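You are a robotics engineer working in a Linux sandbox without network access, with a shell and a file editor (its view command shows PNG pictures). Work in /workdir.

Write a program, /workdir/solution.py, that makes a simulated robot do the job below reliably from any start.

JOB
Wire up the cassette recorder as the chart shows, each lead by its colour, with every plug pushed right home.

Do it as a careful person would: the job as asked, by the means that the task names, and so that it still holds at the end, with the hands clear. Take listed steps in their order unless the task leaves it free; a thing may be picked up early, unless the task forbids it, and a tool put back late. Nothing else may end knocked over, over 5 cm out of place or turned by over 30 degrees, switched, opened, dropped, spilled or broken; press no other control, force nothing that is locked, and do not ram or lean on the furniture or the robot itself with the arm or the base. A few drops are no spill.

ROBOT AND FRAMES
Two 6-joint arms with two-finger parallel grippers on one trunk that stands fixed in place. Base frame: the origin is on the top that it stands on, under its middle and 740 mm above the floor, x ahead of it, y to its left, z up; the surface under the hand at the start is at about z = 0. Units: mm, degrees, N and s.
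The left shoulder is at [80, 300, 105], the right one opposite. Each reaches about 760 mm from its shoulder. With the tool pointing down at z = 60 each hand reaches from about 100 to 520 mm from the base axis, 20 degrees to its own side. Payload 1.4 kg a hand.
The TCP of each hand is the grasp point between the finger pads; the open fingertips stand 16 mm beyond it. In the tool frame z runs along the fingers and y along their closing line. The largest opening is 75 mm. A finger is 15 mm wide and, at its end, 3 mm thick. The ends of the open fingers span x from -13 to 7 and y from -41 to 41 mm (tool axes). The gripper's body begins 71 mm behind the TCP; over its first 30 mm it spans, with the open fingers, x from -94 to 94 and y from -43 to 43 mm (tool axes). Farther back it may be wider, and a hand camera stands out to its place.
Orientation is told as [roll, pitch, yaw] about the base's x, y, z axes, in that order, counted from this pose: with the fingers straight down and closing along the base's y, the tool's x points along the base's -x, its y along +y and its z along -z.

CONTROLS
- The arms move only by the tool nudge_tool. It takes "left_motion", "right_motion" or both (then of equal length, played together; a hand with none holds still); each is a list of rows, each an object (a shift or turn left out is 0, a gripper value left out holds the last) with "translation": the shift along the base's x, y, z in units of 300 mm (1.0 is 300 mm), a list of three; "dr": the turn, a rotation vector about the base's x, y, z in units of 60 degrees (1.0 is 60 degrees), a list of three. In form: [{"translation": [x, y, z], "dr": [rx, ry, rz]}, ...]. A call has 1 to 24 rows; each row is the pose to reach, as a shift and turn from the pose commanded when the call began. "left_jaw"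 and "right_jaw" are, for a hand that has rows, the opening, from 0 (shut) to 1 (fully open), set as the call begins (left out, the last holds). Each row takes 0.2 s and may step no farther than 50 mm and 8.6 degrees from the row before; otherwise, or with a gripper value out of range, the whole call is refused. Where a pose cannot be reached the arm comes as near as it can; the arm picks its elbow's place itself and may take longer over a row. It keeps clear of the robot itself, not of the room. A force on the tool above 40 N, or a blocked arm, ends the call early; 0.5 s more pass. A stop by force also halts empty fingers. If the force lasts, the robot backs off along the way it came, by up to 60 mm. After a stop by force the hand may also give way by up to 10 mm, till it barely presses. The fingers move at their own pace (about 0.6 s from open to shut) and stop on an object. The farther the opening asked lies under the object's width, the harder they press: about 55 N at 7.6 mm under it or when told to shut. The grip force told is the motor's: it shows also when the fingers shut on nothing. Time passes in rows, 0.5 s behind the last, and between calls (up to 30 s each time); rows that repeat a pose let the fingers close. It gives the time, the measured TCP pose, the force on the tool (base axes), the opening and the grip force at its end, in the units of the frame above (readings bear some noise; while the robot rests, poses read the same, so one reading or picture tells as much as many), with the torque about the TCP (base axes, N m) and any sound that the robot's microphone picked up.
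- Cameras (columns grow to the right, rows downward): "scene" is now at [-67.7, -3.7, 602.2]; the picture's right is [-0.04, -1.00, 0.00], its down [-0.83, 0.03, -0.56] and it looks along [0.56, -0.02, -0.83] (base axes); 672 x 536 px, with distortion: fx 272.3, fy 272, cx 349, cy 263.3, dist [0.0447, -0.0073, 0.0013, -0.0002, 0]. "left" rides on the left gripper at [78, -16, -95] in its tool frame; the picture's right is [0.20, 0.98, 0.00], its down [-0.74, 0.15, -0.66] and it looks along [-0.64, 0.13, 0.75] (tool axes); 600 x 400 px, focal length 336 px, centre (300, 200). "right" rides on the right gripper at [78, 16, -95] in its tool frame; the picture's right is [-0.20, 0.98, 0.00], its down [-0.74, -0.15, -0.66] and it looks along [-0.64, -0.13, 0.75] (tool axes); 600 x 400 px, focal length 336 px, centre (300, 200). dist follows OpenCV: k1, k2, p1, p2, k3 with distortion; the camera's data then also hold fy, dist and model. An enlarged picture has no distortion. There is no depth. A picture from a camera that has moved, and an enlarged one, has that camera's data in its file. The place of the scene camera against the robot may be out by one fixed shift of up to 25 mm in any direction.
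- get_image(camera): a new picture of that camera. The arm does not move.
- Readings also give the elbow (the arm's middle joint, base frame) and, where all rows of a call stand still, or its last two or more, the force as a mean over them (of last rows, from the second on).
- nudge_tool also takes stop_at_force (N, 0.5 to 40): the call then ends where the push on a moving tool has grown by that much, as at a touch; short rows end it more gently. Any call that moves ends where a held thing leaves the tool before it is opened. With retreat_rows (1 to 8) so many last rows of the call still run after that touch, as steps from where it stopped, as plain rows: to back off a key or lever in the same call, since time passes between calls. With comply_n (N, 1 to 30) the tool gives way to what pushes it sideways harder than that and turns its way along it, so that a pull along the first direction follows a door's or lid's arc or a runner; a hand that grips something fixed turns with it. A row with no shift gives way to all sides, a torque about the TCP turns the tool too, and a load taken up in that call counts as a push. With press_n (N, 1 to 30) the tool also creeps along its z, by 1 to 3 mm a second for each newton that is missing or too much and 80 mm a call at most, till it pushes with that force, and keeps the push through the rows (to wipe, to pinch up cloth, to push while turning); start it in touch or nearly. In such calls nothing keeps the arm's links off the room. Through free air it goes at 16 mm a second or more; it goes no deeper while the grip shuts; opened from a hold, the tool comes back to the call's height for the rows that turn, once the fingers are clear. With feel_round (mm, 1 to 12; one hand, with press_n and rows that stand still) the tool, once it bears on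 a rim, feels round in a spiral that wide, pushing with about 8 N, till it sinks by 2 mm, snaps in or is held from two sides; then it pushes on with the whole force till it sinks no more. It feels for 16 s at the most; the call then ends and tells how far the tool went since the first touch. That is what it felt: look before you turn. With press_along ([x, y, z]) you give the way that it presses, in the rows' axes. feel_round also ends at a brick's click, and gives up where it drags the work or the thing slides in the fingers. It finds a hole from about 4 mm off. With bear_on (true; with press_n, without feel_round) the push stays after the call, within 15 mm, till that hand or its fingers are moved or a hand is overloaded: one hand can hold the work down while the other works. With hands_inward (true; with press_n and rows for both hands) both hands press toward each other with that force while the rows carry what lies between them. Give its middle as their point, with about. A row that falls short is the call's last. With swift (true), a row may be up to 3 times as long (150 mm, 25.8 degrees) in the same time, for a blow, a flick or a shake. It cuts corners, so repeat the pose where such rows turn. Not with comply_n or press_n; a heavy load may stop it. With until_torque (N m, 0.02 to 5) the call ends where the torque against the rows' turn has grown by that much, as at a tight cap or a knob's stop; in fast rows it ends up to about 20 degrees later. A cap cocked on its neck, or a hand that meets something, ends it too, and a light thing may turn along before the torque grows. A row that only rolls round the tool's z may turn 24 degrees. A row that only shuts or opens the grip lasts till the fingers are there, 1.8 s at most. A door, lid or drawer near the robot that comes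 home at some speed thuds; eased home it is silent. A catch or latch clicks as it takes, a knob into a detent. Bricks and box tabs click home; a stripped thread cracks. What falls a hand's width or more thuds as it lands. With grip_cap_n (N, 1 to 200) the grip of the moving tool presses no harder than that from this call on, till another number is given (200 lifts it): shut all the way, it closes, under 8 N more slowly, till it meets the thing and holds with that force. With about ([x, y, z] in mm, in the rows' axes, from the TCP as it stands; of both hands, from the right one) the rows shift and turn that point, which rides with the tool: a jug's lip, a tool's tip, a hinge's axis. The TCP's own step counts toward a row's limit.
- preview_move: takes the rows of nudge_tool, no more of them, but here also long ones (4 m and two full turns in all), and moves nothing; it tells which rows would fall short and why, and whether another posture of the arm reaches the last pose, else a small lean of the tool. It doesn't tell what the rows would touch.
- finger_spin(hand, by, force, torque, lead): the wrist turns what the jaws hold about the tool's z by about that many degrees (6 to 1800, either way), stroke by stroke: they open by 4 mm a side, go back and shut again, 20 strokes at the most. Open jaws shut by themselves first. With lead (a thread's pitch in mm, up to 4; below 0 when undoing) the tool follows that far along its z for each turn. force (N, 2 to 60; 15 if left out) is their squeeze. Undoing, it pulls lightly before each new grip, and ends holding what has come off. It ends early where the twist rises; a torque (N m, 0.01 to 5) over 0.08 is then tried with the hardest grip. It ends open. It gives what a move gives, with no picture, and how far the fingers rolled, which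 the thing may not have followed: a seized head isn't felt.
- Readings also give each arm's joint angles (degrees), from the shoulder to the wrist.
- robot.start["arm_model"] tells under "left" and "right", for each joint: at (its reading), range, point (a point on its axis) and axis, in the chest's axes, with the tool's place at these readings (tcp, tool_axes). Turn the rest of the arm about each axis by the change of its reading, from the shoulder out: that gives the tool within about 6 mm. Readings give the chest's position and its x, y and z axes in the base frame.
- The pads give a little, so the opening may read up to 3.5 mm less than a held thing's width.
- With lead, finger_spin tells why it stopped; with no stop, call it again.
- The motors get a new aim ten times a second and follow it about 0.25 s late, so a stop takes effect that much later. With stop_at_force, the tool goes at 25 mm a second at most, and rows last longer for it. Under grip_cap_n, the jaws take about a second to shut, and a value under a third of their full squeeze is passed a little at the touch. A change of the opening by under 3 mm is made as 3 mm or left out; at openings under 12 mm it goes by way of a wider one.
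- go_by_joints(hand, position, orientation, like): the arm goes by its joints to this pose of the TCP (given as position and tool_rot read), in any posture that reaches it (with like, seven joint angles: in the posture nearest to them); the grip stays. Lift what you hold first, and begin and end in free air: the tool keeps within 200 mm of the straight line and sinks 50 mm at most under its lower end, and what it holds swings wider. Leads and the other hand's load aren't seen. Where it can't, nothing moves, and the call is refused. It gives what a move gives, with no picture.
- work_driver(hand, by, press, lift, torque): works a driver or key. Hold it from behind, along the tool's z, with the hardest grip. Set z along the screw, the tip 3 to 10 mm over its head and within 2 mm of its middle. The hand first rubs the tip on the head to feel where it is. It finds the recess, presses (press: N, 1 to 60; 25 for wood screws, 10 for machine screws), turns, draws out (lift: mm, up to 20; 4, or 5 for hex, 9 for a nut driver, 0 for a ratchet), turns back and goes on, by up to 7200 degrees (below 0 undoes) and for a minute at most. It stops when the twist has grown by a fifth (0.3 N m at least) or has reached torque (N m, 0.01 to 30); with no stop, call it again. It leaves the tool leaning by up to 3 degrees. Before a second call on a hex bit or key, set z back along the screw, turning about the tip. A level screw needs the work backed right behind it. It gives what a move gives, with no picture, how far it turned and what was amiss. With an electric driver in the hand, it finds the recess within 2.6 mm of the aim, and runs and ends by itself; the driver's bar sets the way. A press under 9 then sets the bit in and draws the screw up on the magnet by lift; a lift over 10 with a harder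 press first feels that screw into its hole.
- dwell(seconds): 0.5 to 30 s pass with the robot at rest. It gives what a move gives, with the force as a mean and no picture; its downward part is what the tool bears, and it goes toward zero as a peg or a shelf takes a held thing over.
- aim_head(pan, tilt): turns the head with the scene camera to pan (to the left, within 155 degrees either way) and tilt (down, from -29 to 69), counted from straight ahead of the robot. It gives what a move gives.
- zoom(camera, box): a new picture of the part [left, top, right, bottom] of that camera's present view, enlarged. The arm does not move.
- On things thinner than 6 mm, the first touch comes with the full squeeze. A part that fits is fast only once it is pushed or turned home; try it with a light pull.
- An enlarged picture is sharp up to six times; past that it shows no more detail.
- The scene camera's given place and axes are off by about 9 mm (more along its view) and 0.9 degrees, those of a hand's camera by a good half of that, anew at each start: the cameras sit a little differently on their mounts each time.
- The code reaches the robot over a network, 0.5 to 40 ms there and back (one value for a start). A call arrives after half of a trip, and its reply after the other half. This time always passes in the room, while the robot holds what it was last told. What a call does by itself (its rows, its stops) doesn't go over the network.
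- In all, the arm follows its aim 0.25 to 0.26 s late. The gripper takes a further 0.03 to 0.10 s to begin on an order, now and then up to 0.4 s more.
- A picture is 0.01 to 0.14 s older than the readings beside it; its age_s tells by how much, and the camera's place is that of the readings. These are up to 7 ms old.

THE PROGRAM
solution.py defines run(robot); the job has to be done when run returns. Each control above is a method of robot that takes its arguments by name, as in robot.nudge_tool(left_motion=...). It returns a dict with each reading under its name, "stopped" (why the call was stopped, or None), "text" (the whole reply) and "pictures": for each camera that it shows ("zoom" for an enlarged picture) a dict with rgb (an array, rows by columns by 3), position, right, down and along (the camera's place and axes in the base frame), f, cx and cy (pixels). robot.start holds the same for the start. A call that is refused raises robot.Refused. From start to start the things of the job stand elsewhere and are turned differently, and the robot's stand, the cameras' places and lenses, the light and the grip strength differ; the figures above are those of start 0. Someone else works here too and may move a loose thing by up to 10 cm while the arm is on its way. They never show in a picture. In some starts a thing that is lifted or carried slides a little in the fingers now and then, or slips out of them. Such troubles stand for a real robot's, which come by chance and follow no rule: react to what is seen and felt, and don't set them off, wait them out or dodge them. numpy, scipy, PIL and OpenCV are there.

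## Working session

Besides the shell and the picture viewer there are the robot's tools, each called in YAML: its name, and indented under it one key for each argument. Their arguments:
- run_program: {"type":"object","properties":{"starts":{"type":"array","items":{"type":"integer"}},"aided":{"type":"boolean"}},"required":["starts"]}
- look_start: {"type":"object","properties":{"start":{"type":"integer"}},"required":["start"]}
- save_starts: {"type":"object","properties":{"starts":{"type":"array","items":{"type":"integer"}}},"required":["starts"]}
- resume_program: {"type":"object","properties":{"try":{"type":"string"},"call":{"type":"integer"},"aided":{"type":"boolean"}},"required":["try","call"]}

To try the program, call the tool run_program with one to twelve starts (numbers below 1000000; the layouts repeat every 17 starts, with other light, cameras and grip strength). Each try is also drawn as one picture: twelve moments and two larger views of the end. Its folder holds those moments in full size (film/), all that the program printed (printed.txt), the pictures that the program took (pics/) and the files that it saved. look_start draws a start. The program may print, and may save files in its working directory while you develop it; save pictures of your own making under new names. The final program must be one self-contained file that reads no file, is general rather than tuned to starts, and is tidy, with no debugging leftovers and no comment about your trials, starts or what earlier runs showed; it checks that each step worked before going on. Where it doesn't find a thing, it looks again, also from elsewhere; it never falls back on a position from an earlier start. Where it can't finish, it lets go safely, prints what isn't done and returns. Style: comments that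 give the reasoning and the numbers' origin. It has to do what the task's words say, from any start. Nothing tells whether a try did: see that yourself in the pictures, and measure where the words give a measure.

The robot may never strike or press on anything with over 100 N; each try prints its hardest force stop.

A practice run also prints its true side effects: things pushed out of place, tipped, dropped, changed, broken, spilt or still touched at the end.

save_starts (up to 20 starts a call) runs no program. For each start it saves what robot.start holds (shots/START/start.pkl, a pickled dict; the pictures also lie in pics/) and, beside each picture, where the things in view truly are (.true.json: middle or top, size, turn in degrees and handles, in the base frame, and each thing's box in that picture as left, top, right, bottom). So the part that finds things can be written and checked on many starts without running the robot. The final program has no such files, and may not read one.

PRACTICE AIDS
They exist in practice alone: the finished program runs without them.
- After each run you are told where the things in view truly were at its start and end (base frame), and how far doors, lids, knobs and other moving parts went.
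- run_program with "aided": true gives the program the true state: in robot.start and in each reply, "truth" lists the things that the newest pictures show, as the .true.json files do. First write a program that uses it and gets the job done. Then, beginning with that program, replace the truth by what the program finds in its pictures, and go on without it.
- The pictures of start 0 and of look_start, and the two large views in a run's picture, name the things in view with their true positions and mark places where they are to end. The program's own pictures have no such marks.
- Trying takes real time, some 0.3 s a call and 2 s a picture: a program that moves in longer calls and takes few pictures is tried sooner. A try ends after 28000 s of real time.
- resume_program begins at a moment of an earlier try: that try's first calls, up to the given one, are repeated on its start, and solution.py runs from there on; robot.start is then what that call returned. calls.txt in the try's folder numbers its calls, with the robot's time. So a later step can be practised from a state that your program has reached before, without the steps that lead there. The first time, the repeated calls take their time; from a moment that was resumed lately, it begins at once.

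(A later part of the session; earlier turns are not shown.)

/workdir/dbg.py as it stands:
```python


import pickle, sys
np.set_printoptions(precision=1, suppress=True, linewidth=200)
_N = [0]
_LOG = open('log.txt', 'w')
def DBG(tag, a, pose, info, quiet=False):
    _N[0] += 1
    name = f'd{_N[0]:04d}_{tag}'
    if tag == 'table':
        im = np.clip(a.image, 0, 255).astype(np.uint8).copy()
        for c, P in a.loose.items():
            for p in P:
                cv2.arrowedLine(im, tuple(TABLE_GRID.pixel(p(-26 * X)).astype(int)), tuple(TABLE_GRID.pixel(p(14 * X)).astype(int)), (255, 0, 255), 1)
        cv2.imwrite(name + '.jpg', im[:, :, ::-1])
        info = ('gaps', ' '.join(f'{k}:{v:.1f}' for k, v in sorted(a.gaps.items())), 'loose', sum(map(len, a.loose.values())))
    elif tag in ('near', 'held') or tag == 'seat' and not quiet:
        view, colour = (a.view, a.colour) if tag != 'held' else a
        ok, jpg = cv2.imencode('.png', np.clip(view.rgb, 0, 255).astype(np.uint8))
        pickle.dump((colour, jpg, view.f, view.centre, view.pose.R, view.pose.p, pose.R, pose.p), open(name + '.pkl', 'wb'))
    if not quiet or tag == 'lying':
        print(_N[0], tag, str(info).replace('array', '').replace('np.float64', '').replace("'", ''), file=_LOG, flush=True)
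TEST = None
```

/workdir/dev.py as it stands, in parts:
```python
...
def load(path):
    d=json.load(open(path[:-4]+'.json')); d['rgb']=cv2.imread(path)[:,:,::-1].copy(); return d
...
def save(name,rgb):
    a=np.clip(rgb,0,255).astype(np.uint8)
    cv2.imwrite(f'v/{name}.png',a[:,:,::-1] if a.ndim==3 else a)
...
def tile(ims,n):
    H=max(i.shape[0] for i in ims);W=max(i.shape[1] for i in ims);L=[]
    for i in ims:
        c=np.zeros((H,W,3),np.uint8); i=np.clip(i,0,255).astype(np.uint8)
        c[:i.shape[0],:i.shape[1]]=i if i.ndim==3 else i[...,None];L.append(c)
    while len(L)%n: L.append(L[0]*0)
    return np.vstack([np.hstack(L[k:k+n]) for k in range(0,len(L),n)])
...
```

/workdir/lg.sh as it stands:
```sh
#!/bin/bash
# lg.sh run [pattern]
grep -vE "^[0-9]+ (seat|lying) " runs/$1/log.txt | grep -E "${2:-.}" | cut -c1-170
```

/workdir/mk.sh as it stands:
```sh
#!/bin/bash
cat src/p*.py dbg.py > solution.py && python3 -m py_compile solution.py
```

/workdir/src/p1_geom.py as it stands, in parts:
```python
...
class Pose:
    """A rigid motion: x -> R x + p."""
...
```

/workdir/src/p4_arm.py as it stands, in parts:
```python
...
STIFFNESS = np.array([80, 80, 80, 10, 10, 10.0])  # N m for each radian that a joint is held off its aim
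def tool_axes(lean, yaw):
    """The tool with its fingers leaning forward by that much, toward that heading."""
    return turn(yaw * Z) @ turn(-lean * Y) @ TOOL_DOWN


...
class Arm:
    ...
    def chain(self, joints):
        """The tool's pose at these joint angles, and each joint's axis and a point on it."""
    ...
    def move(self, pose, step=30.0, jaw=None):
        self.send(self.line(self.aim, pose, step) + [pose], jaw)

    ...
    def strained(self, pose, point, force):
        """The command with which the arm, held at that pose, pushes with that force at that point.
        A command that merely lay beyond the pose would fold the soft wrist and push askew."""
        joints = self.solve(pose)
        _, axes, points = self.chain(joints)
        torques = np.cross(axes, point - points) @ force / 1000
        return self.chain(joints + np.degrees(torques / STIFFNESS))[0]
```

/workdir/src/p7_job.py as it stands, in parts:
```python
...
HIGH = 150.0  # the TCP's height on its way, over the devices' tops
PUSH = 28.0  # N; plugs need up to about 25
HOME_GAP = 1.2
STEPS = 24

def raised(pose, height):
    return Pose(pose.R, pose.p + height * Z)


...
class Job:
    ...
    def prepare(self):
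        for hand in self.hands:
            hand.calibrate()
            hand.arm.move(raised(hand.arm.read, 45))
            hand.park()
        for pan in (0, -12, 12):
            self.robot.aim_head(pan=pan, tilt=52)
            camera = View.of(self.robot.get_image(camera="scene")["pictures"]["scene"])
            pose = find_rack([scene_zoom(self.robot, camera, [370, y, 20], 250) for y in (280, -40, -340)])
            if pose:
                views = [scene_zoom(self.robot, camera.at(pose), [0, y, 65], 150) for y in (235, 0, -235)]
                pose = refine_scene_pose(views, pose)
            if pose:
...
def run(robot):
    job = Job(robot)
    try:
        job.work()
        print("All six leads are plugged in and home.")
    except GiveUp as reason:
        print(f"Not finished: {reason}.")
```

```bash
cd /workdir && ./lg.sh 016_start7; grep -v " look " runs/016_start0/log.txt | grep -vE " (seat|lying) " | cut -c1-170;  ./lg.sh 016_start3 | grep -v " test "; python3 -c "
import pickle
s=pickle.load(open('shots/7/start.pkl','rb'))
print({k:v for k,v in s.items() if 'position' in k or 'rot' in k})"
```

```text
1 stop (left, None, [left hand out of reach, approached as far as the arm can: row 2 (row 2: joint 4 at its end (1 is at the shoulder); short by 18.0 mm and 0.0 degrees)]
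21 table (gaps, , loose, 12)
22 plan (red, ([-77.8,  19.9,   6. ]), 6, 5, right, 0.0, 0.02)
25 near (([-1.5,  0. ,  1. ]), (-0.7), 0.54)
26 down (([0.3, 2. , 0.2]), ([-0.5,  0.4,  0.5]))
27 held (([ 28.3,  -0.2, -10.3]), (0.2), 0.67, 1.0, 11.7)
29 held (([ 28. ,  -0.2, -10.2]), (0.1), 0.64, 1.0, 11.7)
33 enter (([-5.1,  0.6,  2.4]), ([ 3.7, -0.3,  0.2]), ([-4.7, -1.2,  0.6]))
38 push 12/13N:5.4 16/15N:4.7 20/21N:0.7 24/23N:0.7
39 test (25, ([-25.6,  -0.2,  -0.8]), ([87.2, -7.8, 88.8]), 125, (29.2), ([ -4.5,  -0.5,  -3.8, -19.3,  13.8,   0.1]))
40 test (26, ([-25. ,  -1.9,  -1.7]), ([89.9, -9. , 92.6]), 129, (30.4), ([ -4.7,  -0.5,  -3.9, -20.1,  14.3,   0. ]))
41 test (27, ([-26.9,  -0.8,  -1.5]), ([ 92.7, -10.5,  96.9]), 135, (31.6), ([ -4.9,  -0.5,  -4.1, -20.9,  14.8,   0. ]))
42 test (28, ([-27. ,   0.7,  -1.9]), ([ 95.3, -11.9, 100.9]), 139, (32.8), ([ -5.1,  -0.6,  -4.2, -21.7,  15.4,   0. ]))
43 test (29, ([-27.5,  -0.4,  -2.2]), ([ 97.8, -13.3, 104.8]), 144, (34.0), ([ -5.3,  -0.6,  -4.3, -22.5,  16. ,   0. ]))
44 test (30, ([-29.6,   0.2,  -1. ]), ([100.1, -14.7, 108.8]), 149, (35.1), ([ -5.4,  -0.6,  -4.5, -23.2,  16.5,   0. ]))
45 test (31, ([-30. ,  -0.3,  -0.4]), ([102.5, -16.3, 113. ]), 153, (36.3), ([ -5.6,  -0.7,  -4.6, -24. ,  17. ,  -0.1]))
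46 test (32, ([-29.5,   0.2,  -1.3]), ([104.8, -17.9, 116.8]), 158, (37.5), ([ -5.8,  -0.7,  -4.8, -24.8,  17.6,  -0.1]))
47 test (33, ([-33.3,   0.9,  -0.9]), ([106.9, -19.5, 120.7]), 162, (38.7), ([ -6. ,  -0.7,  -4.9, -25.6,  18.2,   0. ]))
48 test (34, ([-32.5,   0.3,  -1.3]), ([109. , -21.2, 124.8]), 167, (39.9), ([ -6.1,  -0.7,  -5.1, -26.4,  18.7,  -0.1]))
49 test (35, ([-32.9,   1. ,  -2.5]), ([111. , -23. , 128.8]), 172, (41.1), ([ -6.3,  -0.8,  -5.2, -27. ,  19.4,   0. ]))
50 test (36, ([-36.7,  -1. ,   0. ]), ([113.4, -25. , 132.6]), 176, (42.3), ([ -6.5,  -0.8,  -5.4, -27.9,  19.9,  -0.1]))
51 stop (right, stopped in row 1 (right hand): the arm was blocked; the commanded pose is now the measured one, [], ([ 1.3,  1.2, -3.1]))
52 test (37, ([ 1.3,  1.2, -3.1]), ([0., 0., 0.]), 0, (0.0), ([-0. , -0. ,  0. , -0.1, -0. , -0. ]))
71 table (gaps, 5:-0.5, loose, 11)
72 plan (yellow, ([-74.7, -25.6,   6. ]), 10, 6, right, 0.0, 0.04)
75 near (([-4.1,  0.3,  1.9]), (-0.2), 0.61)
76 down (([ 0.7,  0.8, -1.1]), ([-1.7, -0.7,  0.5]))
77 held (([ 30.7,  -0.2, -10.2]), (0.5), 0.68, 1.0, 11.7)
79 held (([ 30.6,  -0.3, -10.2]), (0.5), 0.67, 1.0, 11.7)
83 enter (([-3.7, -0.9,  0.7]), ([ 4.4, -0.5, -0. ]), ([-4.1, -0.8,  0.6]))
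88 push 12/14N:4.9 16/16N:3.9 20/20N:0.1 24/24N:0.1
89 test (25, ([-24.1,   2. ,   0.2]), ([83.2, -0.6, 97.3]), 128, (29.6), ([ -3.7,  -0.8,  -3.9, -20.9,  12. ,  -0.1]))
90 test (26, ([-22.5,  -0.4,   0.2]), ([ 85.7,  -1.7, 101.8]), 133, (30.7), ([ -3.8,  -0.9,  -4.1, -21.8,  12.4,  -0.3]))
91 test (27, ([-24.9,   1.5,  -1.5]), ([ 88.2,  -2.8, 106.1]), 138, (32.0), ([ -4. ,  -0.9,  -4.3, -22.7,  13. ,  -0.3]))
92 test (28, ([-26.8,   1.2,  -0.2]), ([ 90.6,  -4. , 110.3]), 143, (33.2), ([ -4.1,  -0.8,  -4.4, -23.4,  13.5,  -0.3]))
93 test (29, ([-27.1,   1.5,  -0.3]), ([ 92.8,  -5.2, 114.7]), 148, (34.4), ([ -4.3,  -0.9,  -4.6, -24.3,  14.1,  -0.3]))
94 test (30, ([-27.5,   0.5,   0.4]), ([ 95.1,  -6.5, 119.1]), 153, (35.6), ([ -4.5,  -0.9,  -4.8, -25.1,  14.5,  -0.3]))
95 test (31, ([-26.7,   0.3,   0.3]), ([ 97.4,  -7.7, 123.5]), 158, (36.8), ([ -4.6,  -0.9,  -4.8, -26. ,  15. ,  -0.4]))
96 test (32, ([-30. ,   0.5,  -0.9]), ([ 99.5,  -9. , 127.9]), 162, (38.0), ([ -4.7,  -1. ,  -5. , -26.8,  15.6,  -0.3]))
97 test (33, ([-32.3,  -0.1,  -0.6]), ([101.5, -10.5, 132.3]), 167, (39.2), ([ -4.9,  -1. ,  -5.1, -27.6,  16. ,  -0.3]))
98 test (34, ([-31.4,  -0.7,  -0.5]), ([103.1, -11.8, 136.7]), 172, (40.4), ([ -5.1,  -1. ,  -5.3, -28.4,  16.6,  -0.3]))
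99 stop (right, stopped in row 3 (right hand): the arm was blocked; the commanded pose is now the measured one, [], ([ 0.8,  0.3, -3.1]))
100 test (35, ([ 0.8,  0.3, -3.1]), ([0., 0., 0.]), 0, (0.0), ([-0. , -0. ,  0.1, -0.1, -0. , -0.1]))
21 table (gaps, , loose, 12)
22 plan (red, ([-83.6,   8.5,   6. ]), 4, 5, left, 0.0, 0.14)
25 near (([-1.1, -0.1,  0.7]), (0.3), 0.5)
26 down (([ 0.5, -1.5,  0.2]), ([ 0. , -0.2,  1. ]))
27 held (([ 28.5,  -0. , -10.1]), (0.3), 0.69, 1.0, 11.5)
29 held (([ 27.9,  -0.1, -10. ]), (0.3), 0.71, 1.0, 11.5)
33 enter (([-4.2,  0.7,  0.7]), ([5.2, 0.4, 0.2]), ([-3.1,  1.9, -1.8]))
37 push 12/10N:3.8 16/18N:0.4 20/21N:0.4
51 stop (left, stopped in row 1 (left hand): the arm was blocked; the commanded pose is now the measured one, [], ([ 0.9, -0.8, -2.7]))
71 table (gaps, 5:-0.6, loose, 11)
72 plan (yellow, ([-77.8, -34. ,   6. ]), -4, 6, left, 0.0, 0.12)
75 near (([-2.9, -0.3,  1.4]), (0.1), 0.61)
76 down (([ 1.2, -1.2, -0.5]), ([-1.1,  1.1,  1.4]))
77 held (([ 29.3,  -0. , -10.1]), (0.2), 0.68, 1.0, 11.5)
79 held (([ 29.2,  -0.1, -10.1]), (0.3), 0.71, 1.0, 11.5)
83 enter (([-3.7,  0.8,  1.1]), ([ 4.6,  0.4, -0. ]), ([-4.7,  1.1, -0.4]))
88 push 12/14N:4.5 16/16N:4.0 20/17N:-0.1 24/23N:-0.2
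100 stop (left, stopped in row 3 (left hand): the arm was blocked; the commanded pose is now the measured one, [], ([-0.2, -1.6, -3.4]))
{'left_position': [395.5, 296.0, 120.6], 'left_tool_rot': [-0.2, 1.4, 0.1], 'right_position': [306.2, -297.1, 125.2], 'right_tool_rot': [0.4, 1.1, 0.8], 'chest position': [0.1, 0.1, 104.9]}
```

```bash
cd /workdir && python3 - <<'E'
s=open('src/p4_arm.py').read()
s=s.replace('''        torques = np.cross(axes, point - points) @ force / 1000
        return self.chain(joints + np.degrees(torques / STIFFNESS))[0]
''','''        give = np.degrees(np.cross(axes, point - points) / 1000 / STIFFNESS[:, None])  # for each newton
        # The robot stops as blocked where a joint is 28.6 degrees off its aim.  Before the wrist's pitch
        # comes to that, the push is tilted down, toward the line of the fingers.
        pitch = give[3] @ force
        force = force - (pitch - np.clip(pitch, -25.5, 25.5)) / give[3, 2] * Z
        return self.chain(joints + give @ force)[0]
''')
open('src/p4_arm.py','w').write(s)
s=open('src/p7_job.py').read()
s=s.replace('''            hand.arm.move(raised(hand.arm.read, 45))
''','''            x, y, _ = hand.arm.read.p
            hand.arm.move(Pose(tool_axes(20, 0), [min(x, 300), y, 170]))
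''')
s=s.replace("PUSH = 28.0","PUSH = 32.0").replace("STEPS = 24","STEPS = 22")
s=s.replace('''        print(f"Not finished: {reason}.")
''','''        print(f"Not finished: {reason}.")
    except Stopped:
        print("Not finished: an arm was stopped.")
''')
open('src/p7_job.py','w').write(s)
E
./mk.sh; python3 - <<'E'
import pickle,json
for i in range(17):
    s=pickle.load(open(f'/workdir/shots/{i}/start.pkl','rb'))
    print(i,s['left_position'],s['right_position'])
E
```

```text
0 [304.6, 295.9, 128.5] [305.6, -296.9, 125.4]
1 [304.4, 295.9, 128.2] [305.7, -296.1, 124.0]
2 [304.9, 296.1, 125.6] [305.5, -296.8, 123.1]
3 [304.9, 296.2, 129.0] [306.1, -296.3, 125.5]
4 [305.2, 296.6, 126.1] [305.2, -296.5, 125.1]
5 [304.2, 296.2, 127.8] [305.6, -296.7, 125.2]
6 [305.1, 295.9, 127.4] [305.3, -296.0, 125.6]
7 [395.5, 296.0, 120.6] [306.2, -297.1, 125.2]
8 [304.6, 296.8, 130.6] [306.3, -295.8, 125.4]
9 [304.3, 296.5, 127.0] [306.1, -296.3, 123.3]
10 [386.0, 221.1, 136.3] [304.8, -296.2, 124.9]
11 [398.7, 295.5, 126.8] [304.9, -296.3, 126.9]
12 [395.9, 295.5, 119.8] [306.5, -296.4, 125.7]
13 [304.5, 296.2, 127.8] [304.1, -296.4, 127.0]
14 [303.8, 297.0, 131.9] [306.6, -296.1, 123.0]
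15 [307.4, 296.4, 122.4] [305.8, -296.8, 125.3]
16 [304.9, 296.0, 127.3] [303.6, -296.4, 127.4]
```

run_program:
  starts: [0,3,7,4,9,12]

```text
start 0: the program ran to its end; ended at 880 s after 750 calls; force stops 0; side effects: none; picture: runs/017_start0/film.png
truly, at the start (base frame, mm): white lead middle [229.0, 98.0, 3.0]; white plug middle [316.0, 151.0, 6.0], turned -76.0 degrees; white plug middle [331.0, 93.0, 6.0], turned -76.0 degrees; red lead middle [215.0, -8.0, 3.0]; red plug middle [310.0, 31.0, 6.0], turned -85.0 degrees; red plug middle [315.0, -28.0, 6.0], turned -85.0 degrees; blue lead middle [177.0, 239.0, 3.0]; blue plug middle [276.0, 262.0, 6.0], turned -94.0 degrees; blue plug middle [272.0, 202.0, 6.0], turned -94.0 degrees; green lead middle [245.0, -361.0, 3.0]; green plug middle [324.0, -298.0, 6.0], turned -69.0 degrees; green plug middle [346.0, -353.0, 6.0], turned -69.0 degrees; yellow lead middle [227.0, -121.0, 3.0]; yellow plug middle [318.0, -75.0, 6.0], turned -81.0 degrees; yellow plug middle [328.0, -134.0, 6.0], turned -81.0 degrees; black lead middle [196.0, -199.0, 3.0]
truly, at the end (base frame, mm): white lead middle [304.0, 97.0, 20.0]; white plug middle [393.0, 174.0, 38.0], turned -90.0 degrees; white plug middle [393.0, 19.0, 38.0], turned -90.0 degrees; red lead middle [303.0, 51.0, 21.0]; red plug middle [393.0, 126.0, 38.0], turned -90.0 degrees; red plug middle [393.0, -25.0, 38.0], turned -90.0 degrees; blue lead middle [308.0, 156.0, 24.0]; blue plug middle [393.0, 250.0, 38.0], turned -90.0 degrees; blue plug middle [393.0, 63.0, 38.0], turned -90.0 degrees; green lead middle [309.0, -257.0, 28.0]; green plug middle [393.0, -157.0, 38.0], turned -90.0 degrees; green plug middle [393.0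, -354.0, 38.0], turned -91.0 degrees; yellow lead middle [302.0, -140.0, 22.0]; yellow plug middle [393.0, -69.0, 38.0], turned -90.0 degrees; yellow plug middle [393.0, -215.0, 38.0], turned -90.0 degrees; black lead middle [290.0, -201.0, 37.0]
Not finished: too many attempts failed.

start 3: the program ran to its end; ended at 883 s after 746 calls; force stops 0; side effects: none; picture: runs/017_start3/film.png
truly, at the start (base frame, mm): white lead middle [168.0, 211.0, 3.0]; white plug middle [269.0, 224.0, 6.0], turned -100.0 degrees; white plug middle [259.0, 165.0, 6.0], turned -100.0 degrees; red lead middle [210.0, 83.0, 3.0]; red plug middle [305.0, 120.0, 6.0], turned -86.0 degrees; red plug middle [309.0, 61.0, 6.0], turned -86.0 degrees; blue lead middle [187.0, 322.0, 3.0]; blue plug middle [283.0, 355.0, 6.0], turned -88.0 degrees; blue plug middle [285.0, 295.0, 6.0], turned -88.0 degrees; green lead middle [196.0, -233.0, 3.0]; green plug middle [297.0, -219.0, 6.0], turned -99.0 degrees; green plug middle [288.0, -278.0, 6.0], turned -99.0 degrees; yellow lead middle [215.0, -3.0, 3.0]; yellow plug middle [315.0, 20.0, 6.0], turned -94.0 degrees; yellow plug middle [310.0, -40.0, 6.0], turned -94.0 degrees; black lead middle [235.0, -121.0, 3.0]
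truly, at the end (base frame, mm): white lead middle [350.0, 199.0, 40.0]; white plug middle [393.0, 274.0, 38.0], turned -90.0 degrees; white plug middle [393.0, 119.0, 38.0], turned -90.0 degrees; red lead middle [301.0, 147.0, 19.0]; red plug middle [388.0, 226.0, 37.0], turned -93.0 degrees; red plug middle [393.0, 75.0, 38.0], turned -90.0 degrees; blue lead middle [310.0, 258.0, 19.0]; blue plug middle [393.0, 350.0, 38.0], turned -90.0 degrees; blue plug middle [393.0, 163.0, 38.0], turned -91.0 degrees; green lead middle [310.0, -157.0, 24.0]; green plug middle [393.0, -57.0, 38.0], turned -90.0 degrees; green plug middle [393.0, -254.0, 38.0], turned -91.0 degrees; yellow lead middle [304.0, -36.0, 19.0]; yellow plug middle [393.0, 31.0, 38.0], turned -90.0 degrees; yellow plug middle [393.0, -115.0, 38.0], turned -90.0 degrees; black lead middle [306.0, -95.0, 20.0]
All six leads are plugged in and home.

start 7: the program ran to its end; ended at 753 s after 704 calls; force stops 0; side effects: none; picture: runs/017_start7/film.png
truly, at the start (base frame, mm): white lead middle [169.0, -51.0, 3.0]; white plug middle [266.0, -20.0, 6.0], turned -89.0 degrees; white plug middle [267.0, -80.0, 6.0], turned -89.0 degrees; red lead middle [254.0, -106.0, 4.0]; red plug middle [350.0, -78.0, 6.0], turned -88.0 degrees; red plug middle [352.0, -138.0, 6.0], turned -88.0 degrees; blue lead middle [238.0, 106.0, 3.0]; blue plug middle [297.0, 189.0, 6.0], turned -52.0 degrees; blue plug middle [333.0, 142.0, 6.0], turned -52.0 degrees; green lead middle [254.0, -365.0, 3.0]; green plug middle [350.0, -401.0, 6.0], turned -128.0 degrees; green plug middle [313.0, -448.0, 6.0], turned -128.0 degrees; yellow lead middle [186.0, -185.0, 3.0]; yellow plug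 middle [283.0, -151.0, 6.0], turned -88.0 degrees; yellow plug middle [285.0, -211.0, 6.0], turned -88.0 degrees; black lead middle [262.0, -261.0, 3.0]
truly, at the end (base frame, mm): white lead middle [265.0, 39.0, 13.0]; white plug middle [393.0, 74.0, 38.0], turned -90.0 degrees; white plug middle [266.0, -93.0, 7.0], turned -160.0 degrees; red lead middle [303.0, -46.0, 24.0]; red plug middle [393.0, 26.0, 38.0], turned -90.0 degrees; red plug middle [393.0, -125.0, 38.0], turned -90.0 degrees; blue lead middle [307.0, 57.0, 22.0]; blue plug middle [393.0, 150.0, 38.0], turned -90.0 degrees; blue plug middle [389.0, -37.0, 39.0], turned -90.0 degrees; green lead middle [309.0, -356.0, 29.0]; green plug middle [393.0, -257.0, 38.0], turned -90.0 degrees; green plug middle [393.0, -454.0, 38.0], turned -90.0 degrees; yellow lead middle [304.0, -248.0, 20.0]; yellow plug middle [393.0, -169.0, 38.0], turned -90.0 degrees; yellow plug middle [393.0, -315.0, 38.0], turned -90.0 degrees; black lead middle [295.0, -257.0, 20.0]
Not finished: too many attempts failed.

start 4: the program ran to its end; ended at 759 s after 678 calls; force stops 0; side effects: none; picture: runs/017_start4/film.png
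truly, at the start (base frame, mm): white lead middle [169.0, 125.0, 3.0]; white plug middle [270.0, 140.0, 6.0], turned -99.0 degrees; white plug middle [261.0, 81.0, 6.0], turned -99.0 degrees; red lead middle [159.0, 29.0, 3.0]; red plug middle [261.0, 40.0, 6.0], turned -101.0 degrees; red plug middle [249.0, -19.0, 6.0], turned -101.0 degrees; blue lead middle [183.0, 243.0, 3.0]; blue plug middle [285.0, 243.0, 6.0], turned -108.0 degrees; blue plug middle [267.0, 185.0, 6.0], turned -108.0 degrees; green lead middle [206.0, -335.0, 3.0]; green plug middle [303.0, -305.0, 6.0], turned -90.0 degrees; green plug middle [303.0, -365.0, 6.0], turned -90.0 degrees; yellow lead middle [151.0, -121.0, 3.0]; yellow plug middle [239.0, -69.0, 6.0], turned -77.0 degrees; yellow plug middle [253.0, -127.0, 6.0], turned -77.0 degrees; black lead middle [208.0, -194.0, 3.0]
truly, at the end (base frame, mm): white lead middle [254.0, 96.0, 21.0]; white plug middle [343.0, 174.0, 38.0], turned -90.0 degrees; white plug middle [343.0, 19.0, 38.0], turned -90.0 degrees; red lead middle [254.0, 50.0, 20.0]; red plug middle [343.0, 126.0, 38.0], turned -90.0 degrees; red plug middle [343.0, -25.0, 38.0], turned -90.0 degrees; blue lead middle [259.0, 159.0, 24.0]; blue plug middle [343.0, 250.0, 38.0], turned -90.0 degrees; blue plug middle [343.0, 63.0, 38.0], turned -90.0 degrees; green lead middle [260.0, -255.0, 25.0]; green plug middle [343.0, -157.0, 38.0], turned -90.0 degrees; green plug middle [343.0, -354.0, 38.0], turned -90.0 degrees; yellow lead middle [252.0, -141.0, 20.0]; yellow plug middle [343.0, -69.0, 38.0], turned -90.0 degrees; yellow plug middle [342.0, -215.0, 38.0], turned -90.0 degrees; black lead middle [256.0, -197.0, 20.0]
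All six leads are plugged in and home.

start 9: the program ran to its end; ended at 574 s after 505 calls; force stops 0; side effects: none; picture: runs/017_start9/film.png
truly, at the start (base frame, mm): white lead middle [225.0, 121.0, 3.0]; white plug middle [303.0, 186.0, 6.0], turned -67.0 degrees; white plug middle [326.0, 131.0, 6.0], turned -67.0 degrees; red lead middle [241.0, 33.0, 3.0]; red plug middle [336.0, 71.0, 6.0], turned -86.0 degrees; red plug middle [341.0, 11.0, 6.0], turned -86.0 degrees; blue lead middle [245.0, 328.0, 3.0]; blue plug middle [344.0, 352.0, 6.0], turned -94.0 degrees; blue plug middle [340.0, 292.0, 6.0], turned -94.0 degrees; green lead middle [194.0, -288.0, 3.0]; green plug middle [285.0, -241.0, 6.0], turned -80.0 degrees; green plug middle [295.0, -301.0, 6.0], turned -80.0 degrees; yellow lead middle [201.0, -78.0, 5.0]; yellow plug middle [292.0, -29.0, 6.0], turned -78.0 degrees; yellow plug middle [300.0, -86.0, 6.0], turned -79.0 degrees; black lead middle [217.0, -148.0, 4.0]
truly, at the end (base frame, mm): white lead middle [304.0, 147.0, 20.0]; white plug middle [393.0, 224.0, 38.0], turned -90.0 degrees; white plug middle [393.0, 69.0, 38.0], turned -90.0 degrees; red lead middle [303.0, 100.0, 21.0]; red plug middle [393.0, 176.0, 38.0], turned -90.0 degrees; red plug middle [393.0, 25.0, 38.0], turned -90.0 degrees; blue lead middle [308.0, 207.0, 25.0]; blue plug middle [393.0, 300.0, 38.0], turned -90.0 degrees; blue plug middle [393.0, 113.0, 38.0], turned -90.0 degrees; green lead middle [310.0, -204.0, 27.0]; green plug middle [393.0, -107.0, 38.0], turned -90.0 degrees; green plug middle [393.0, -304.0, 38.0], turned -91.0 degrees; yellow lead middle [302.0, -96.0, 25.0]; yellow plug middle [393.0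, -19.0, 38.0], turned -90.0 degrees; yellow plug middle [393.0, -165.0, 38.0], turned -90.0 degrees; black lead middle [290.0, -181.0, 17.0]
Not finished: no hand can get at the remaining plugs.

start 12: the program ran to its end; ended at 679 s after 581 calls; force stops 0; side effects: none; picture: runs/017_start12/film.png
truly, at the start (base frame, mm): white lead middle [239.0, 43.0, 3.0]; white plug middle [333.0, 82.0, 6.0], turned -85.0 degrees; white plug middle [338.0, 22.0, 6.0], turned -85.0 degrees; red lead middle [231.0, -38.0, 3.0]; red plug middle [331.0, -18.0, 6.0], turned -96.0 degrees; red plug middle [325.0, -78.0, 6.0], turned -96.0 degrees; blue lead middle [239.0, 167.0, 3.0]; blue plug middle [332.0, 207.0, 6.0], turned -84.0 degrees; blue plug middle [338.0, 147.0, 6.0], turned -84.0 degrees; green lead middle [251.0, -345.0, 3.0]; green plug middle [352.0, -350.0, 6.0], turned -108.0 degrees; green plug middle [331.0, -407.0, 6.0], turned -111.0 degrees; yellow lead middle [251.0, -165.0, 3.0]; yellow plug middle [345.0, -126.0, 6.0], turned -84.0 degrees; yellow plug middle [351.0, -186.0, 6.0], turned -84.0 degrees; black lead middle [213.0, -255.0, 3.0]
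truly, at the end (base frame, mm): white lead middle [307.0, 37.0, 20.0]; white plug middle [393.0, 124.0, 38.0], turned -90.0 degrees; white plug middle [393.0, -31.0, 38.0], turned -90.0 degrees; red lead middle [327.0, 33.0, 29.0]; red plug middle [393.0, 76.0, 38.0], turned -90.0 degrees; red plug middle [393.0, -75.0, 38.0], turned -91.0 degrees; blue lead middle [308.0, 107.0, 26.0]; blue plug middle [393.0, 200.0, 38.0], turned -90.0 degrees; blue plug middle [393.0, 13.0, 38.0], turned -90.0 degrees; green lead middle [310.0, -305.0, 25.0]; green plug middle [393.0, -207.0, 38.0], turned -91.0 degrees; green plug middle [393.0, -404.0, 38.0], turned -90.0 degrees; yellow lead middle [303.0, -191.0, 20.0]; yellow plug middle [393.0, -119.0, 38.0], turned -90.0 degrees; yellow plug middle [393.0, -265.0, 38.0], turned -90.0 degrees; black lead middle [275.0, -322.0, 10.0]
Not finished: some plugs were not found.
```

```bash
cd /workdir && cat > sm.py <<'E'
import sys,re
# one line per attempt
for run in sys.argv[1:]:
    print('==',run)
    line=''
    for l in open(f'runs/{run}/log.txt'):
        n,tag,rest=l.rstrip().split(' ',2)
        rest=re.sub(r'[()\[\],]','',rest); rest=re.sub(r' +',' ',rest).strip(); w=rest.split()
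        if tag=='table':
            if line: print(line)
            g=re.findall(r'(\d+):(-?[\d.]+)',rest); last=rest
            line=f'{n} T{len(g)}+{w[-1]}'+''.join(f' !{a}:{b}' for a,b in g if float(b)>0.4)
        elif tag=='plan': line+=f' {w[0]}({float(w[1]):.0f},{float(w[2]):.0f},{w[4]})>{w[5]} {w[6][0]} c{w[7]}'
        elif tag=='near': line+=f' N{w[-1]}'+(f'({" ".join(w[:3])})' if max(abs(float(x)) for x in w[:3])>5 else '')
        elif tag=='down': line+=f' d({w[1]} {w[2]})' if abs(float(w[1]))>2.5 or float(w[2])>1.5 else ''
        elif tag=='held':
            t=f' H({float(w[0]):.0f} {float(w[2]):.0f} {float(w[3]):.0f} {float(w[4]):.1f})'
            if not line.endswith(t): line+=t
        elif tag=='enter': line+=f' E({w[3]} {w[4]} {w[5]})'
        elif tag=='push': line+=' P'+' '.join(w[-2:])
        elif tag in('seat','lying'): pass
        elif tag=='look': line+=' LOOKFAIL'+w[4] if 'None' in l else ''
        else: line+=f' {tag.upper()}[{rest[:70]}]'
    print(line); print(last)
E
python3 sm.py 017_start0 017_start3 017_start7
```

```text
== 017_start0
21 T0+12 red(-78,20,6)>5 r c0.0 N0.54 H(28 -10 0 0.7) E(3.8 -0.1 -0.) P20/21N:0.3 24/24N:0.3
57 T1+11 yellow(-75,-26,10)>6 r c0.0 N0.61 H(30 -10 0 0.7) H(29 -10 0 0.7) E(3.5 -0.3 0.1) P20/20N:1.0 24/24N:1.0
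93 T2+10 white(-77,202,14)>1 l c0.0 N0.53 H(28 -10 -0 0.5) E(6.1 -0.4 0.3) P16/17N:0.5 20/18N:0.5
128 T3+9 red(-69,100,26)>2 l c0.0 N0.41 H(27 -10 0 0.6) H(27 -10 0 0.7) E(4.2 -0. 0.) P20/20N:0.1 24/25N:0.1
164 T4+8 white(-55,132,-21)>4 l c0.0 N0.32 d(-1.4 1.7) H(33 -12 4 0.4) H(23 -11 1 0.5) E(0.6 -2.7 2.2) H(23 -11 0 0.5) E(3.2 -0. 0.1) P20/19N:-0.6 24/22N:-0.6
205 T5+7 black(-104,-195,-7)>10 r c0.0 N0.4 H(25 -10 0 0.7) H(25 -10 0 0.6) E(3.7 -0.3 0.2) P16/17N:0.3 20/20N:0.2
240 T6+6 yellow(-54,-100,-20)>9 r c0.0 N0.52 H(30 -10 0 0.6) H(32 -11 0 0.6) E(6.4 -0.3 0.1) P12/8N:-0.7 16/15N:-2.1
274 T7+5 black(-85,-115,40)>7 r c0.17 N0.23 d(-0.3 3.7) H(20 -11 -0 0.5) H(13 -10 1 0.5)
301 T7+5 green(-47,-302,21)>11 r c0.45 N0.54 H(27 -10 0 0.7) H(26 -10 1 0.6) E(7.2 -0.3 0.1) P12/12N:0.2 16/16N:0.2
335 T8+4 blue(-117,309,-4)>0 N c0.77 SHIFT[left -60. 255. 6. 0 25 0] N0.45
360 T8+4 black(-79,-116,40)>7 r c0.17 N0.27 d(-2. 2.8) H(20 -13 3 0.5) H(14 -11 1 0.6)
387 T8+4 blue(-86,242,22)>3 l c0.63 N0.33 d(-1.3 1.6) H(25 -10 0 0.7) H(25 -10 0 0.6) E(4.4 -0.3 0.1) P16/16N:0.2 20/20N:0.1
422 T9+3 !9:0.5 blue(-65,261,41)>0 l c0.45 N0.28 H(26 -10 0 0.6) H(25 -10 0 0.6) E(4.6 -0.2 -0.) P16/16N:0.2 20/20N:0.2
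457 T10+2 !9:0.5 black(-72,-121,34)>7 n c0.4 SHIFT[right -75. -90. 6. 0 25 0] N0.13(-4.1 -3.3 -7.7)
481 T10+2 green(-62,-237,20)>8 r c1.47 N0.46 H(24 -10 -1 0.5) H(24 -10 0 0.6) E(-0.9 3.6 -5.7) H(25 -10 0 0.6) E(3.4 -0.3 0.) P16/19N:0.8 20/23N:0.8
521 T11+1 black(-59,-112,40)>7 r c0.67 N0.28(6.2 3.3 -0.4)
545 T11+1 black(-106,-97,124)>7 N c0.0 SHIFT[right -105. -90. 6. 0 0 0] N0.2(8. -0.5 -11.2) d(-1.6 10.9)
570 T11+1 black(-111,-72,64)>7 r c1.56 N0.17
593 T11+1 black(-114,-72,70)>7 r c1.61 N0.16(8.9 3.3 -6.6)
616 T11+1 black(-114,-81,50)>7 r c0.09 N0.23(8.7 0.3 -1.3) d(0.7 2.1) H(26 -3 -7 0.4) H(16 -10 1 0.6)
643 T11+1 black(-113,-82,51)>7 r c0.07 N0.2(31.1 -1.1 -9.1)
666 T11+1 black(-113,-82,51)>7 n c0.07 SHIFT[right -75. -75. 6. 0 25 0] N0.28
gaps 0:-0.4 1:0.1 2:-0.2 3:-0.6 4:0.0 5:-0.2 6:0.0 8:0.1 9:0.3 10:-1.3 11:-0.4 loose 1
== 017_start3
21 T0+12 red(-84,8,4)>5 l c0.0 N0.51 H(27 -10 0 0.7) H(28 -10 0 0.7) E(4.8 0.3 -0.1) P16/17N:-0.1 20/21N:-0.1
56 T1+11 yellow(-78,-34,-4)>6 l c0.0 N0.6 H(30 -10 0 0.7) H(29 -10 1 0.7) E(3.4 0.1 -0.1) P20/22N:0.9 24/24N:0.8
92 T2+10 green(-105,-333,-9)>11 r c0.0 N0.5 H(27 -10 0 0.7) H(26 -10 0 0.7) E(6.2 0.6 0.1) P16/17N:0.3 20/21N:0.3
127 T3+9 black(-66,-129,9)>7 r c0.04 N0.34 H(23 -10 0 0.6) H(23 -10 1 0.6) E(2.2 0.1 -0.6) H(22 -10 1 0.6) E(2.8 0.3 0.2) P20/20N:0.4 24/23N:0.4
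168 T4+8 yellow(-66,-114,-27)>9 r c0.0 N0.52 H(32 -10 -0 0.6) H(32 -10 0 0.7) E(5.2 0.7 -0.2) P20/20N:-1.0 24/22N:-1.0
204 T5+7 green(-61,-240,19)>8 r c0.09 N0.45 H(22 -1 -13 0.5) H(19 -7 -4 0.4)
231 T5+7 blue(-110,303,3)>0 N c0.25 SHIFT[left -60. 300. 6. 0 25 0] N0.39 d(-0. 2.8)
256 T5+7 white(-134,110,-10)>4 l c0.0 N0.43 H(28 -10 0 0.7) H(28 -10 0 0.6) E(4.8 0.4 -0.) P16/12N:0.2 20/20N:0.1
291 T6+6 white(-116,189,55)>1 l c0.0 N0.25 d(-2.9 1.5) H(22 -10 0 0.6) H(22 -10 0 0.5) E(5.1 0.1 0.2) P16/18N:0.7 20/20N:0.7
326 T7+5 blue(-64,300,-5)>0 l c0.31 N0.4 H(24 -10 1 0.6) E(6.8 0.4 0.3) P12/14N:-0.1 16/19N:-0.2
360 T8+4 black(-56,-196,-35)>10 r c0.0 N0.24(9.2 -0.3 -2.) d(1.9 2.4) H(17 -10 0 0.5) H(18 -10 0 0.5)
387 T8+4 blue(-88,211,-34)>3 l c0.26 N0.39 H(26 -10 0 0.6) H(26 -10 0 0.5) E(0.1 3.5 -3.4) H(26 -11 1 0.5) E(-0. 2.5 -4.1) H(25 -11 1 0.5) E(3.2 0.4 -1.9) P16/14N:1.2 20/23N:0.8
432 T9+3 green(-62,-241,18)>8 r c0.08 N0.44 H(23 -11 2 0.5) H(23 -10 2 0.5) E(5.4 0.5 -0.2) P16/14N:0.0 20/20N:0.0
467 T10+2 black(-57,-195,-38)>10 r c0.0 N0.19(14.6 -0.9 -3.7) d(1.9 4.2) H(19 -10 4 0.3) H(14 -10 0 0.5)
494 T10+2 red(-60,101,26)>2 l c0.86 N0.36(6.7 0.3 -1.5) d(-1.7 5.3) H(24 -7 -1 0.4) H(24 -9 -4 0.5) E(2.2 2.9 -3.9) H(30 -10 -2 0.4) E(9.4 1. 3.1) P12/8N:-2.3 16/11N:-2.9
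533 T11+1 !2:6.7 PROUD[red 2 left] N0.29 d(-2.3 2.9) H(32 -6 -7 0.5) P28/29N:1.6 32/32N:1.6
566 T11+1 !2:5.7 PROUD[red 2 left] N0.29 d(-1.1 2.6) H(34 -8 -4 0.5) P12/14N:0.7 16/16N:0.6
595 T11+1 !2:5.6 black(-56,-194,-39)>10 n c0.0 SHIFT[right -60. -225. 6. 0 25 0] N0.27
620 T11+1 !2:5.7 black(-68,-237,-44)>10 r c0.0 N0.27 H(27 -10 -0 0.6) H(27 -10 0 0.5) E(3.2 0.6 -0.2) P16/17N:-0.1 20/20N:-0.1
655 T12+0 !2:5.6
gaps 0:-0.5 1:0.2 2:5.6 3:-0.2 4:0.0 5:-0.4 6:-0.2 7:-1.4 8:-0.7 9:-0.2 10:-1.3 11:-0.6 loose 0
== 017_start7
21 T0+12 green(-82,-309,-38)>11 r c0.0 N0.46 H(27 -10 0 0.6) E(6.2 0.2 0.1) P12/16N:0.1 16/16N:0.1
55 T1+11 blue(-99,344,38)>0 l c0.03 N0.22(-1.1 2.7 -8.6) d(-1. 8.7) H(29 -10 1 0.6) H(28 -11 2 0.6) E(5.8 -0.2 0.1) P12/10N:0.8 16/18N:0.5
89 T2+10 blue(-28,290,26)>3 l c0.0 N0.31 d(-7.6 7.4) H(22 -16 6 0.3) H(22 -20 10 0.4) E(3.1 3.7 -3.3) P28/30N:8.5 32/36N:8.5
127 T3+9 !3:8.0 PROUD[blue 3 right] N0.38 d(1.8 1.6) H(34 -11 -6 0.5) P28/28N:3.3 32/28N:3.0
160 T3+9 !3:3.1 PROUD[blue 3 right] N0.35(6.7 -0.2 -1.6) d(-0.1 2.4) H(19 -7 -2 0.5) P28/29N:5.3 32/30N:5.2
193 T3+9 !3:2.9 white(-126,128,1)>1 l c0.0 N0.28 H(27 -10 -0 0.6) H(27 -10 0 0.5) E(4.2 -0.2 0.4) P16/15N:0.3 20/20N:0.3
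228 T4+8 !3:2.9 white(-133,43,-61)>4 l c0.0 N0.16(19.5 1.9 -4.7)
251 T4+8 !3:2.9 black(-33,-88,-3)>7 r c0.0 N0.34 H(23 -10 0 0.6) H(23 -10 1 0.6) E(3.4 0.2 -0.4) P16/14N:0.2 20/20N:0.2
286 T5+7 !3:2.9 red(-41,10,2)>5 r c0.0 N0.51 H(30 -10 0 0.7) H(30 -10 -0 0.7) E(7.5 0.2 0.2) P12/13N:0.3 16/18N:0.3
320 T6+6 !3:2.9 red(-36,71,-7)>2 r c0.0 N0.48 H(28 -10 1 0.6) H(28 -10 0 0.6) E(5.2 0.2 0.3) P16/16N:0.4 20/19N:0.4
355 T7+5 !3:2.9 yellow(-110,-3,2)>6 r c0.0 N0.58 H(30 -10 0 0.7) E(5.5 0.1 0.1) P16/16N:0.2 20/21N:0.2
390 T8+4 !3:3.0 yellow(-79,-105,-36)>9 r c0.0 N0.48 H(29 -10 0 0.6) H(30 -10 0 0.6) E(6.6 0. 0.1) P12/11N:-0.8 16/16N:-0.8
424 T9+3 !3:3.0 black(-33,-154,-18)>10 r c0.0 N0.26(6.7 0. -1.9) d(4.5 3.8) H(14 -8 -5 0.5) H(14 -10 -2 0.5)
451 T9+3 !3:2.9 green(-34,-252,-1)>8 r c0.4 N0.39 H(25 -10 0 0.5) E(5.6 0.2 -0.) P16/17N:-0.0 20/20N:-0.0
486 T10+2 !3:2.9 black(-41,-149,-178)>10 N c0.0 white(-134,43,-70)>4 l c0.78 N0.16(27.8 3. -6.5)
510 T10+2 !3:3.0 black(-41,-149,-180)>10 N c0.0 white(-134,43,-69)>4 n c0.79 SHIFT[left -75. 75. 6. 0 25 0] N0.14
535 T10+2 !3:2.9 black(-41,-149,-179)>10 N c0.0 white(-134,43,-70)>4 l c0.79 N0.17(28.5 3.1 -6.8)
559 T10+2 !3:3.0 black(-41,-149,-179)>10 N c0.0 white(-134,43,-70)>4 l c0.78 N0.17(16.2 1.6 -3.6)
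583 T10+2 !3:2.9 black(-41,-149,-179)>10 N c0.0 white(-134,43,-70)>4 n c0.78 SHIFT[left -75. 75. 6. 0 25 0] N0.14(14.4 1.5 -8.9)
608 T10+2 !3:2.9 black(-41,-148,180)>10 N c0.0 white(-134,43,-70)>4 l c0.76 N0.13(8.2 1. -1.7)
632 T10+2 !3:2.9 black(-41,-149,-178)>10 N c0.0 white(-134,43,-70)>4 l c0.77 N0.15(9.7 1. -1.8)
656 T10+2 !3:2.9 black(-49,-148,179)>10 N c0.01 white(-134,43,-70)>4 n c0.78 SHIFT[left -75. 75. 6. 0 25 0] N0.17(16. 1.5 -10.)
gaps 0:-0.2 1:-0.1 2:-0.4 3:2.9 5:-0.7 6:0.1 7:-1.2 8:-0.8 9:0.1 11:-0.5 loose 2
```

```bash
cd /workdir && python3 sm.py 017_start4 017_start9 017_start12; python3 - <<'E'
from dev import *
ims=[cv2.imread(sorted(glob.glob(f'runs/017_start{s}/*_table.jpg'))[-1])[:230,120:960,::-1] for s in (0,3,7,4,9,12)]
save('a',tile(ims,2))
E
```

```text
== 017_start4
21 T0+12 red(-94,26,-11)>5 r c0.0 N0.46 d(3. 0.1) H(30 -10 -0 0.7) H(29 -10 -0 0.7) E(6.7 -0.2 0.1) P12/10N:0.2 16/15N:0.2
55 T1+11 blue(-58,286,-17)>0 N c0.27 black(-41,-188,-6)>10 r c0.0 N0.44 H(25 -10 0 0.7) E(5.1 -0.1 -0.) P12/9N:-0.0 16/14N:-0.0
90 T2+10 blue(-58,286,-17)>0 N c0.28 white(-82,127,-8)>4 l c0.0 N0.44 H(27 -10 -0 0.6) H(27 -10 0 0.6) E(4. 0.2 0.2) P16/15N:0.7 20/20N:0.7
126 T3+9 blue(-58,286,-17)>0 N c0.26 red(-68,104,25)>2 l c0.0 N0.36 d(-3.7 1.2) H(28 -10 -0 0.6) H(28 -10 -0 0.7) E(4.7 0.1 0.1) P16/14N:-0.3 20/19N:-0.3
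162 T4+8 yellow(-104,-18,14)>6 r c0.0 N0.55 H(28 -10 0 0.7) E(6.1 -0.2 0.2) P16/14N:0.4 20/19N:0.4
197 T5+7 yellow(-69,-104,-29)>9 r c0.0 N0.5 H(31 -10 0 0.6) H(31 -10 -0 0.7) E(5.9 0.2 -0.) P12/11N:1.4 16/12N:0.4
231 T6+6 !9:0.8 black(-32,-123,19)>7 r c0.0 N0.35 H(21 -10 1 0.6) H(22 -10 1 0.6) E(4.4 -0.1 0.) P12/10N:0.1 16/13N:0.1
265 T7+5 !9:0.8 white(-70,194,40)>1 l c0.01 N0.41 H(29 -10 0 0.6) H(30 -10 0 0.6) E(6.5 -0.2 0.3) P12/8N:-0.4 16/16N:-0.6
299 T8+4 !9:0.8 blue(-58,286,-17)>0 N c0.27 green(-40,-318,0)>11 N c0.33 blue(-76,229,-17)>3 N c0.18 SHIFT[left -120. 210. 6. 0 25 0] N0.52
326 T8+4 !9:0.7 blue(-62,287,-8)>0 l c0.15 N0.44 H(25 -10 0 0.8) H(25 -10 0 0.7) E(5.5 0.1 0.2) P12/13N:0.3 16/17N:0.3
360 T9+3 !9:0.8 green(-40,-318,-1)>11 N c0.33 blue(-116,191,-53)>3 N c0.31 SHIFT[left -135. 195. 6. 0 25 0] N0.43
386 T9+3 !9:0.7 blue(-137,190,-40)>3 N c0.02 SHIFT[left -105. 225. 6. 0 25 0] N0.39
411 T9+3 !9:0.8 blue(-105,217,-24)>3 N c0.03 SHIFT[left -135. 210. 6. 0 25 0] N0.44
436 T9+3 !9:0.7 green(-40,-318,-1)>11 N c0.33 green(-39,-258,0)>8 r c0.17 N0.59 H(27 -10 0 0.7) E(6.5 -0.1 0.2) P12/12N:0.2 16/17N:0.1
471 T10+2 !9:0.7 green(-49,-315,-52)>11 r c0.0 N0.46 H(27 -10 1 0.7) H(27 -10 1 0.6) E(6. 0. 0.) P12/14N:-0.5 16/18N:-0.5
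505 T11+1 !9:0.7 blue(-136,203,-40)>3 N c0.23 SHIFT[left -105. 240. 6. 0 0 0] N0.39
530 T11+1 !9:0.7 blue(-102,231,-17)>3 N c0.11 SHIFT[left -60. 255. 6. 0 25 0] N0.43
555 T11+1 !9:0.7 blue(-62,253,2)>3 l c0.0 N0.36 d(0.3 1.6) H(26 -10 0 0.6) H(25 -10 1 0.6) E(5.1 0.4 -0.4) P20/17N:-1.1 24/23N:-1.1
591 T12+0 !9:0.7
gaps 0:-0.3 1:-0.2 2:-0.5 3:-0.1 4:-0.2 5:-0.4 6:-0.1 7:-0.7 8:-0.6 9:0.7 10:-0.8 11:-0.4 loose 0
== 017_start9
21 T0+12 red(-52,9,5)>5 r c0.0 N0.54 H(29 -10 0 0.7) E(5. -0. 0.3) P16/16N:0.3 20/20N:0.2
56 T1+11 yellow(-101,-29,12)>6 r c0.0 N0.54 H(29 -10 0 0.7) H(29 -10 0 0.8) E(4.4 -0.1 0.2) P20/20N:0.2 24/23N:0.1
92 T2+10 white(-90,188,23)>1 l c0.0 N0.53 H(28 -10 0 0.6) E(5.1 -0.2 0.4) P12/14N:0.3 16/16N:0.3
126 T3+9 red(-46,79,7)>2 l c0.0 N0.4 H(27 -10 0 0.6) H(28 -10 0 0.7) E(5.9 0.1 0.3) P12/14N:-0.1 16/16N:-0.1
160 T4+8 white(-59,121,-26)>4 l c0.02 N0.37 H(24 -10 1 0.5) H(24 -10 0 0.6) E(3.7 -0.2 0.4) P20/20N:0.7 24/24N:0.7
196 T5+7 yellow(-66,-107,-14)>9 r c0.01 N0.49 H(28 -10 0 0.7) E(5.8 0.2 0.1) P16/15N:-0.2 20/18N:-0.2
231 T6+6 green(-98,-302,10)>11 N c0.22 SHIFT[right -90. -315. 6. 0 25 0] N0.53
256 T6+6 black(-93,-204,-38)>10 r c0.0 N0.39 d(3.1 1.1) H(26 -10 0 0.5) H(26 -9 -3 0.5) E(0.1 -1.4 -1.8) H(25 -10 0 0.6) E(-1. -0.7 -2.2) H(26 -10 0 0.5) E(4.3 0.1 -1.6) P12/12N:0.3 16/14N:0.3
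300 T7+4 blue(-49,349,-3)>0 l c0.29 N0.36 H(23 -10 1 0.7) H(24 -10 1 0.7) E(7.4 -0.2 0.3) P12/15N:0.5 16/17N:0.5
334 T8+4 blue(-29,284,21)>3 l c0.0 N0.37 d(-4.2 3.1) H(22 -11 2 0.5) H(21 -11 2 0.6) E(4.9 -0.1 -0.1) P20/20N:0.4 24/24N:0.4
370 T9+3 black(-29,-185,-27)>7 N c0.05 green(-108,-243,10)>8 r c0.05 N0.54 H(27 -10 0 0.7) E(5.2 0.2 0.2) P16/15N:0.1 20/20N:0.0
406 T10+2 black(-29,-186,-23)>7 N c0.15 green(-93,-316,-63)>11 r c0.0 LOOKFAIL66 LOOKFAIL66 N0.3(7.1 3.1 1.9) H(32 -9 -3 0.6) H(31 -9 -3 0.6) E(6.6 0.6 -0.1) P12/10N:0.7 16/16N:-0.5
441 T11+1 black(-29,-186,-23)>7 N c0.14
gaps 0:-0.3 1:-0.0 2:-0.1 3:-0.5 4:-0.1 5:-0.5 6:0.1 8:-0.5 9:0.1 10:-1.2 11:-0.5 loose 1
== 017_start12
21 T0+12 red(-68,18,-6)>5 r c0.0 N0.52 H(28 -10 1 0.6) E(4.7 -0.3 0.) P20/20N:0.1 24/21N:0.1
57 T1+11 yellow(-47,-28,5)>6 r c0.01 N0.6 H(30 -10 0 0.7) E(4.3 -0.2 0.1) P16/14N:0.4 20/19N:0.2
92 T2+10 blue(-61,306,7)>0 l c0.0 N0.36 H(23 -10 0 0.7) E(5.8 0.1 0.3) P12/14N:0.3 16/16N:0.3
126 T3+9 green(-62,-314,-21)>11 r c0.02 N0.48 H(25 -10 1 0.7) H(25 -10 1 0.6) E(5.4 -0. 0.) P16/14N:0.2 20/21N:-0.1
161 T4+8 black(-94,-205,-12)>10 r c0.0 N0.36 H(24 -10 1 0.7) H(24 -10 1 0.6) E(2.1 0.2 -0.6) H(24 -10 1 0.6) E(4.4 0. 0.1) P12/12N:0.5 16/17N:0.5
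200 T5+7 yellow(-38,-94,-8)>9 r c0.01 N0.48 H(29 -10 1 0.6) E(6. -0.1 -0.1) P20/14N:-0.5 24/20N:-1.9
236 T6+6 red(-51,91,13)>2 l c0.0 N0.39 H(26 -10 0 0.6) H(27 -10 0 0.6) E(5.3 0.3 0.2) P16/16N:-0.9 20/20N:-0.9
271 T7+5 white(-54,120,5)>4 r c0.0 N0.29 H(25 -10 1 0.6) E(6.6 -0. 0.3) P12/9N:0.9 16/17N:0.7
305 T8+4 blue(-45,236,-8)>3 l c0.0 N0.34 d(-0.8 1.7) H(23 -10 1 0.5) H(23 -10 0 0.5) E(5.6 0.3 0.1) P12/10N:0.6 16/16N:-0.4
339 T9+3 green(-34,-251,1)>8 r c0.28 N0.33 d(-1.5 1.8) H(23 -11 1 0.5) H(23 -11 1 0.6) E(4.3 0.1 -0.) P16/14N:-0.2 20/20N:-0.2
374 T10+1 white(-57,186,30)>1 l c1.19 N0.2 H(39 -11 4 0.4) H(28 -10 1 0.6) E(-0.4 -7.3 -2.) H(28 -10 -0 0.6) E(-0.5 -6.7 -1.7) H(28 -10 -0 0.6) E(-1. -6. -3.9) H(28 -10 0 0.6) E(-0.9 -5.4 -2.) H(28 -10 0 0.6) E(-0.8 -6.6 -2.3) H(28 -10 0 0.6) E(-0.6 -3.5 -3.3)
430 T10+1 white(-56,187,32)>1 l c0.0 N0.28 d(-2.1 4.6) H(21 -14 0 0.4) H(22 -16 5 0.5) E(3.3 -1.4 -2.7) P28/26N:5.4 32/33N:5.3
468 T11+0 !1:6.0 PROUD[white 1 left] N0.38 d(-0.2 3.2) H(30 -13 -3 0.5) P20/20N:0.4 24/23N:0.4
499 T11+0
518 T11+0
gaps 0:-0.5 1:-0.2 2:-0.3 3:-0.4 4:-0.1 5:-0.4 6:0.1 8:-0.5 9:0.1 10:-1.2 11:-0.5 loose 0
```

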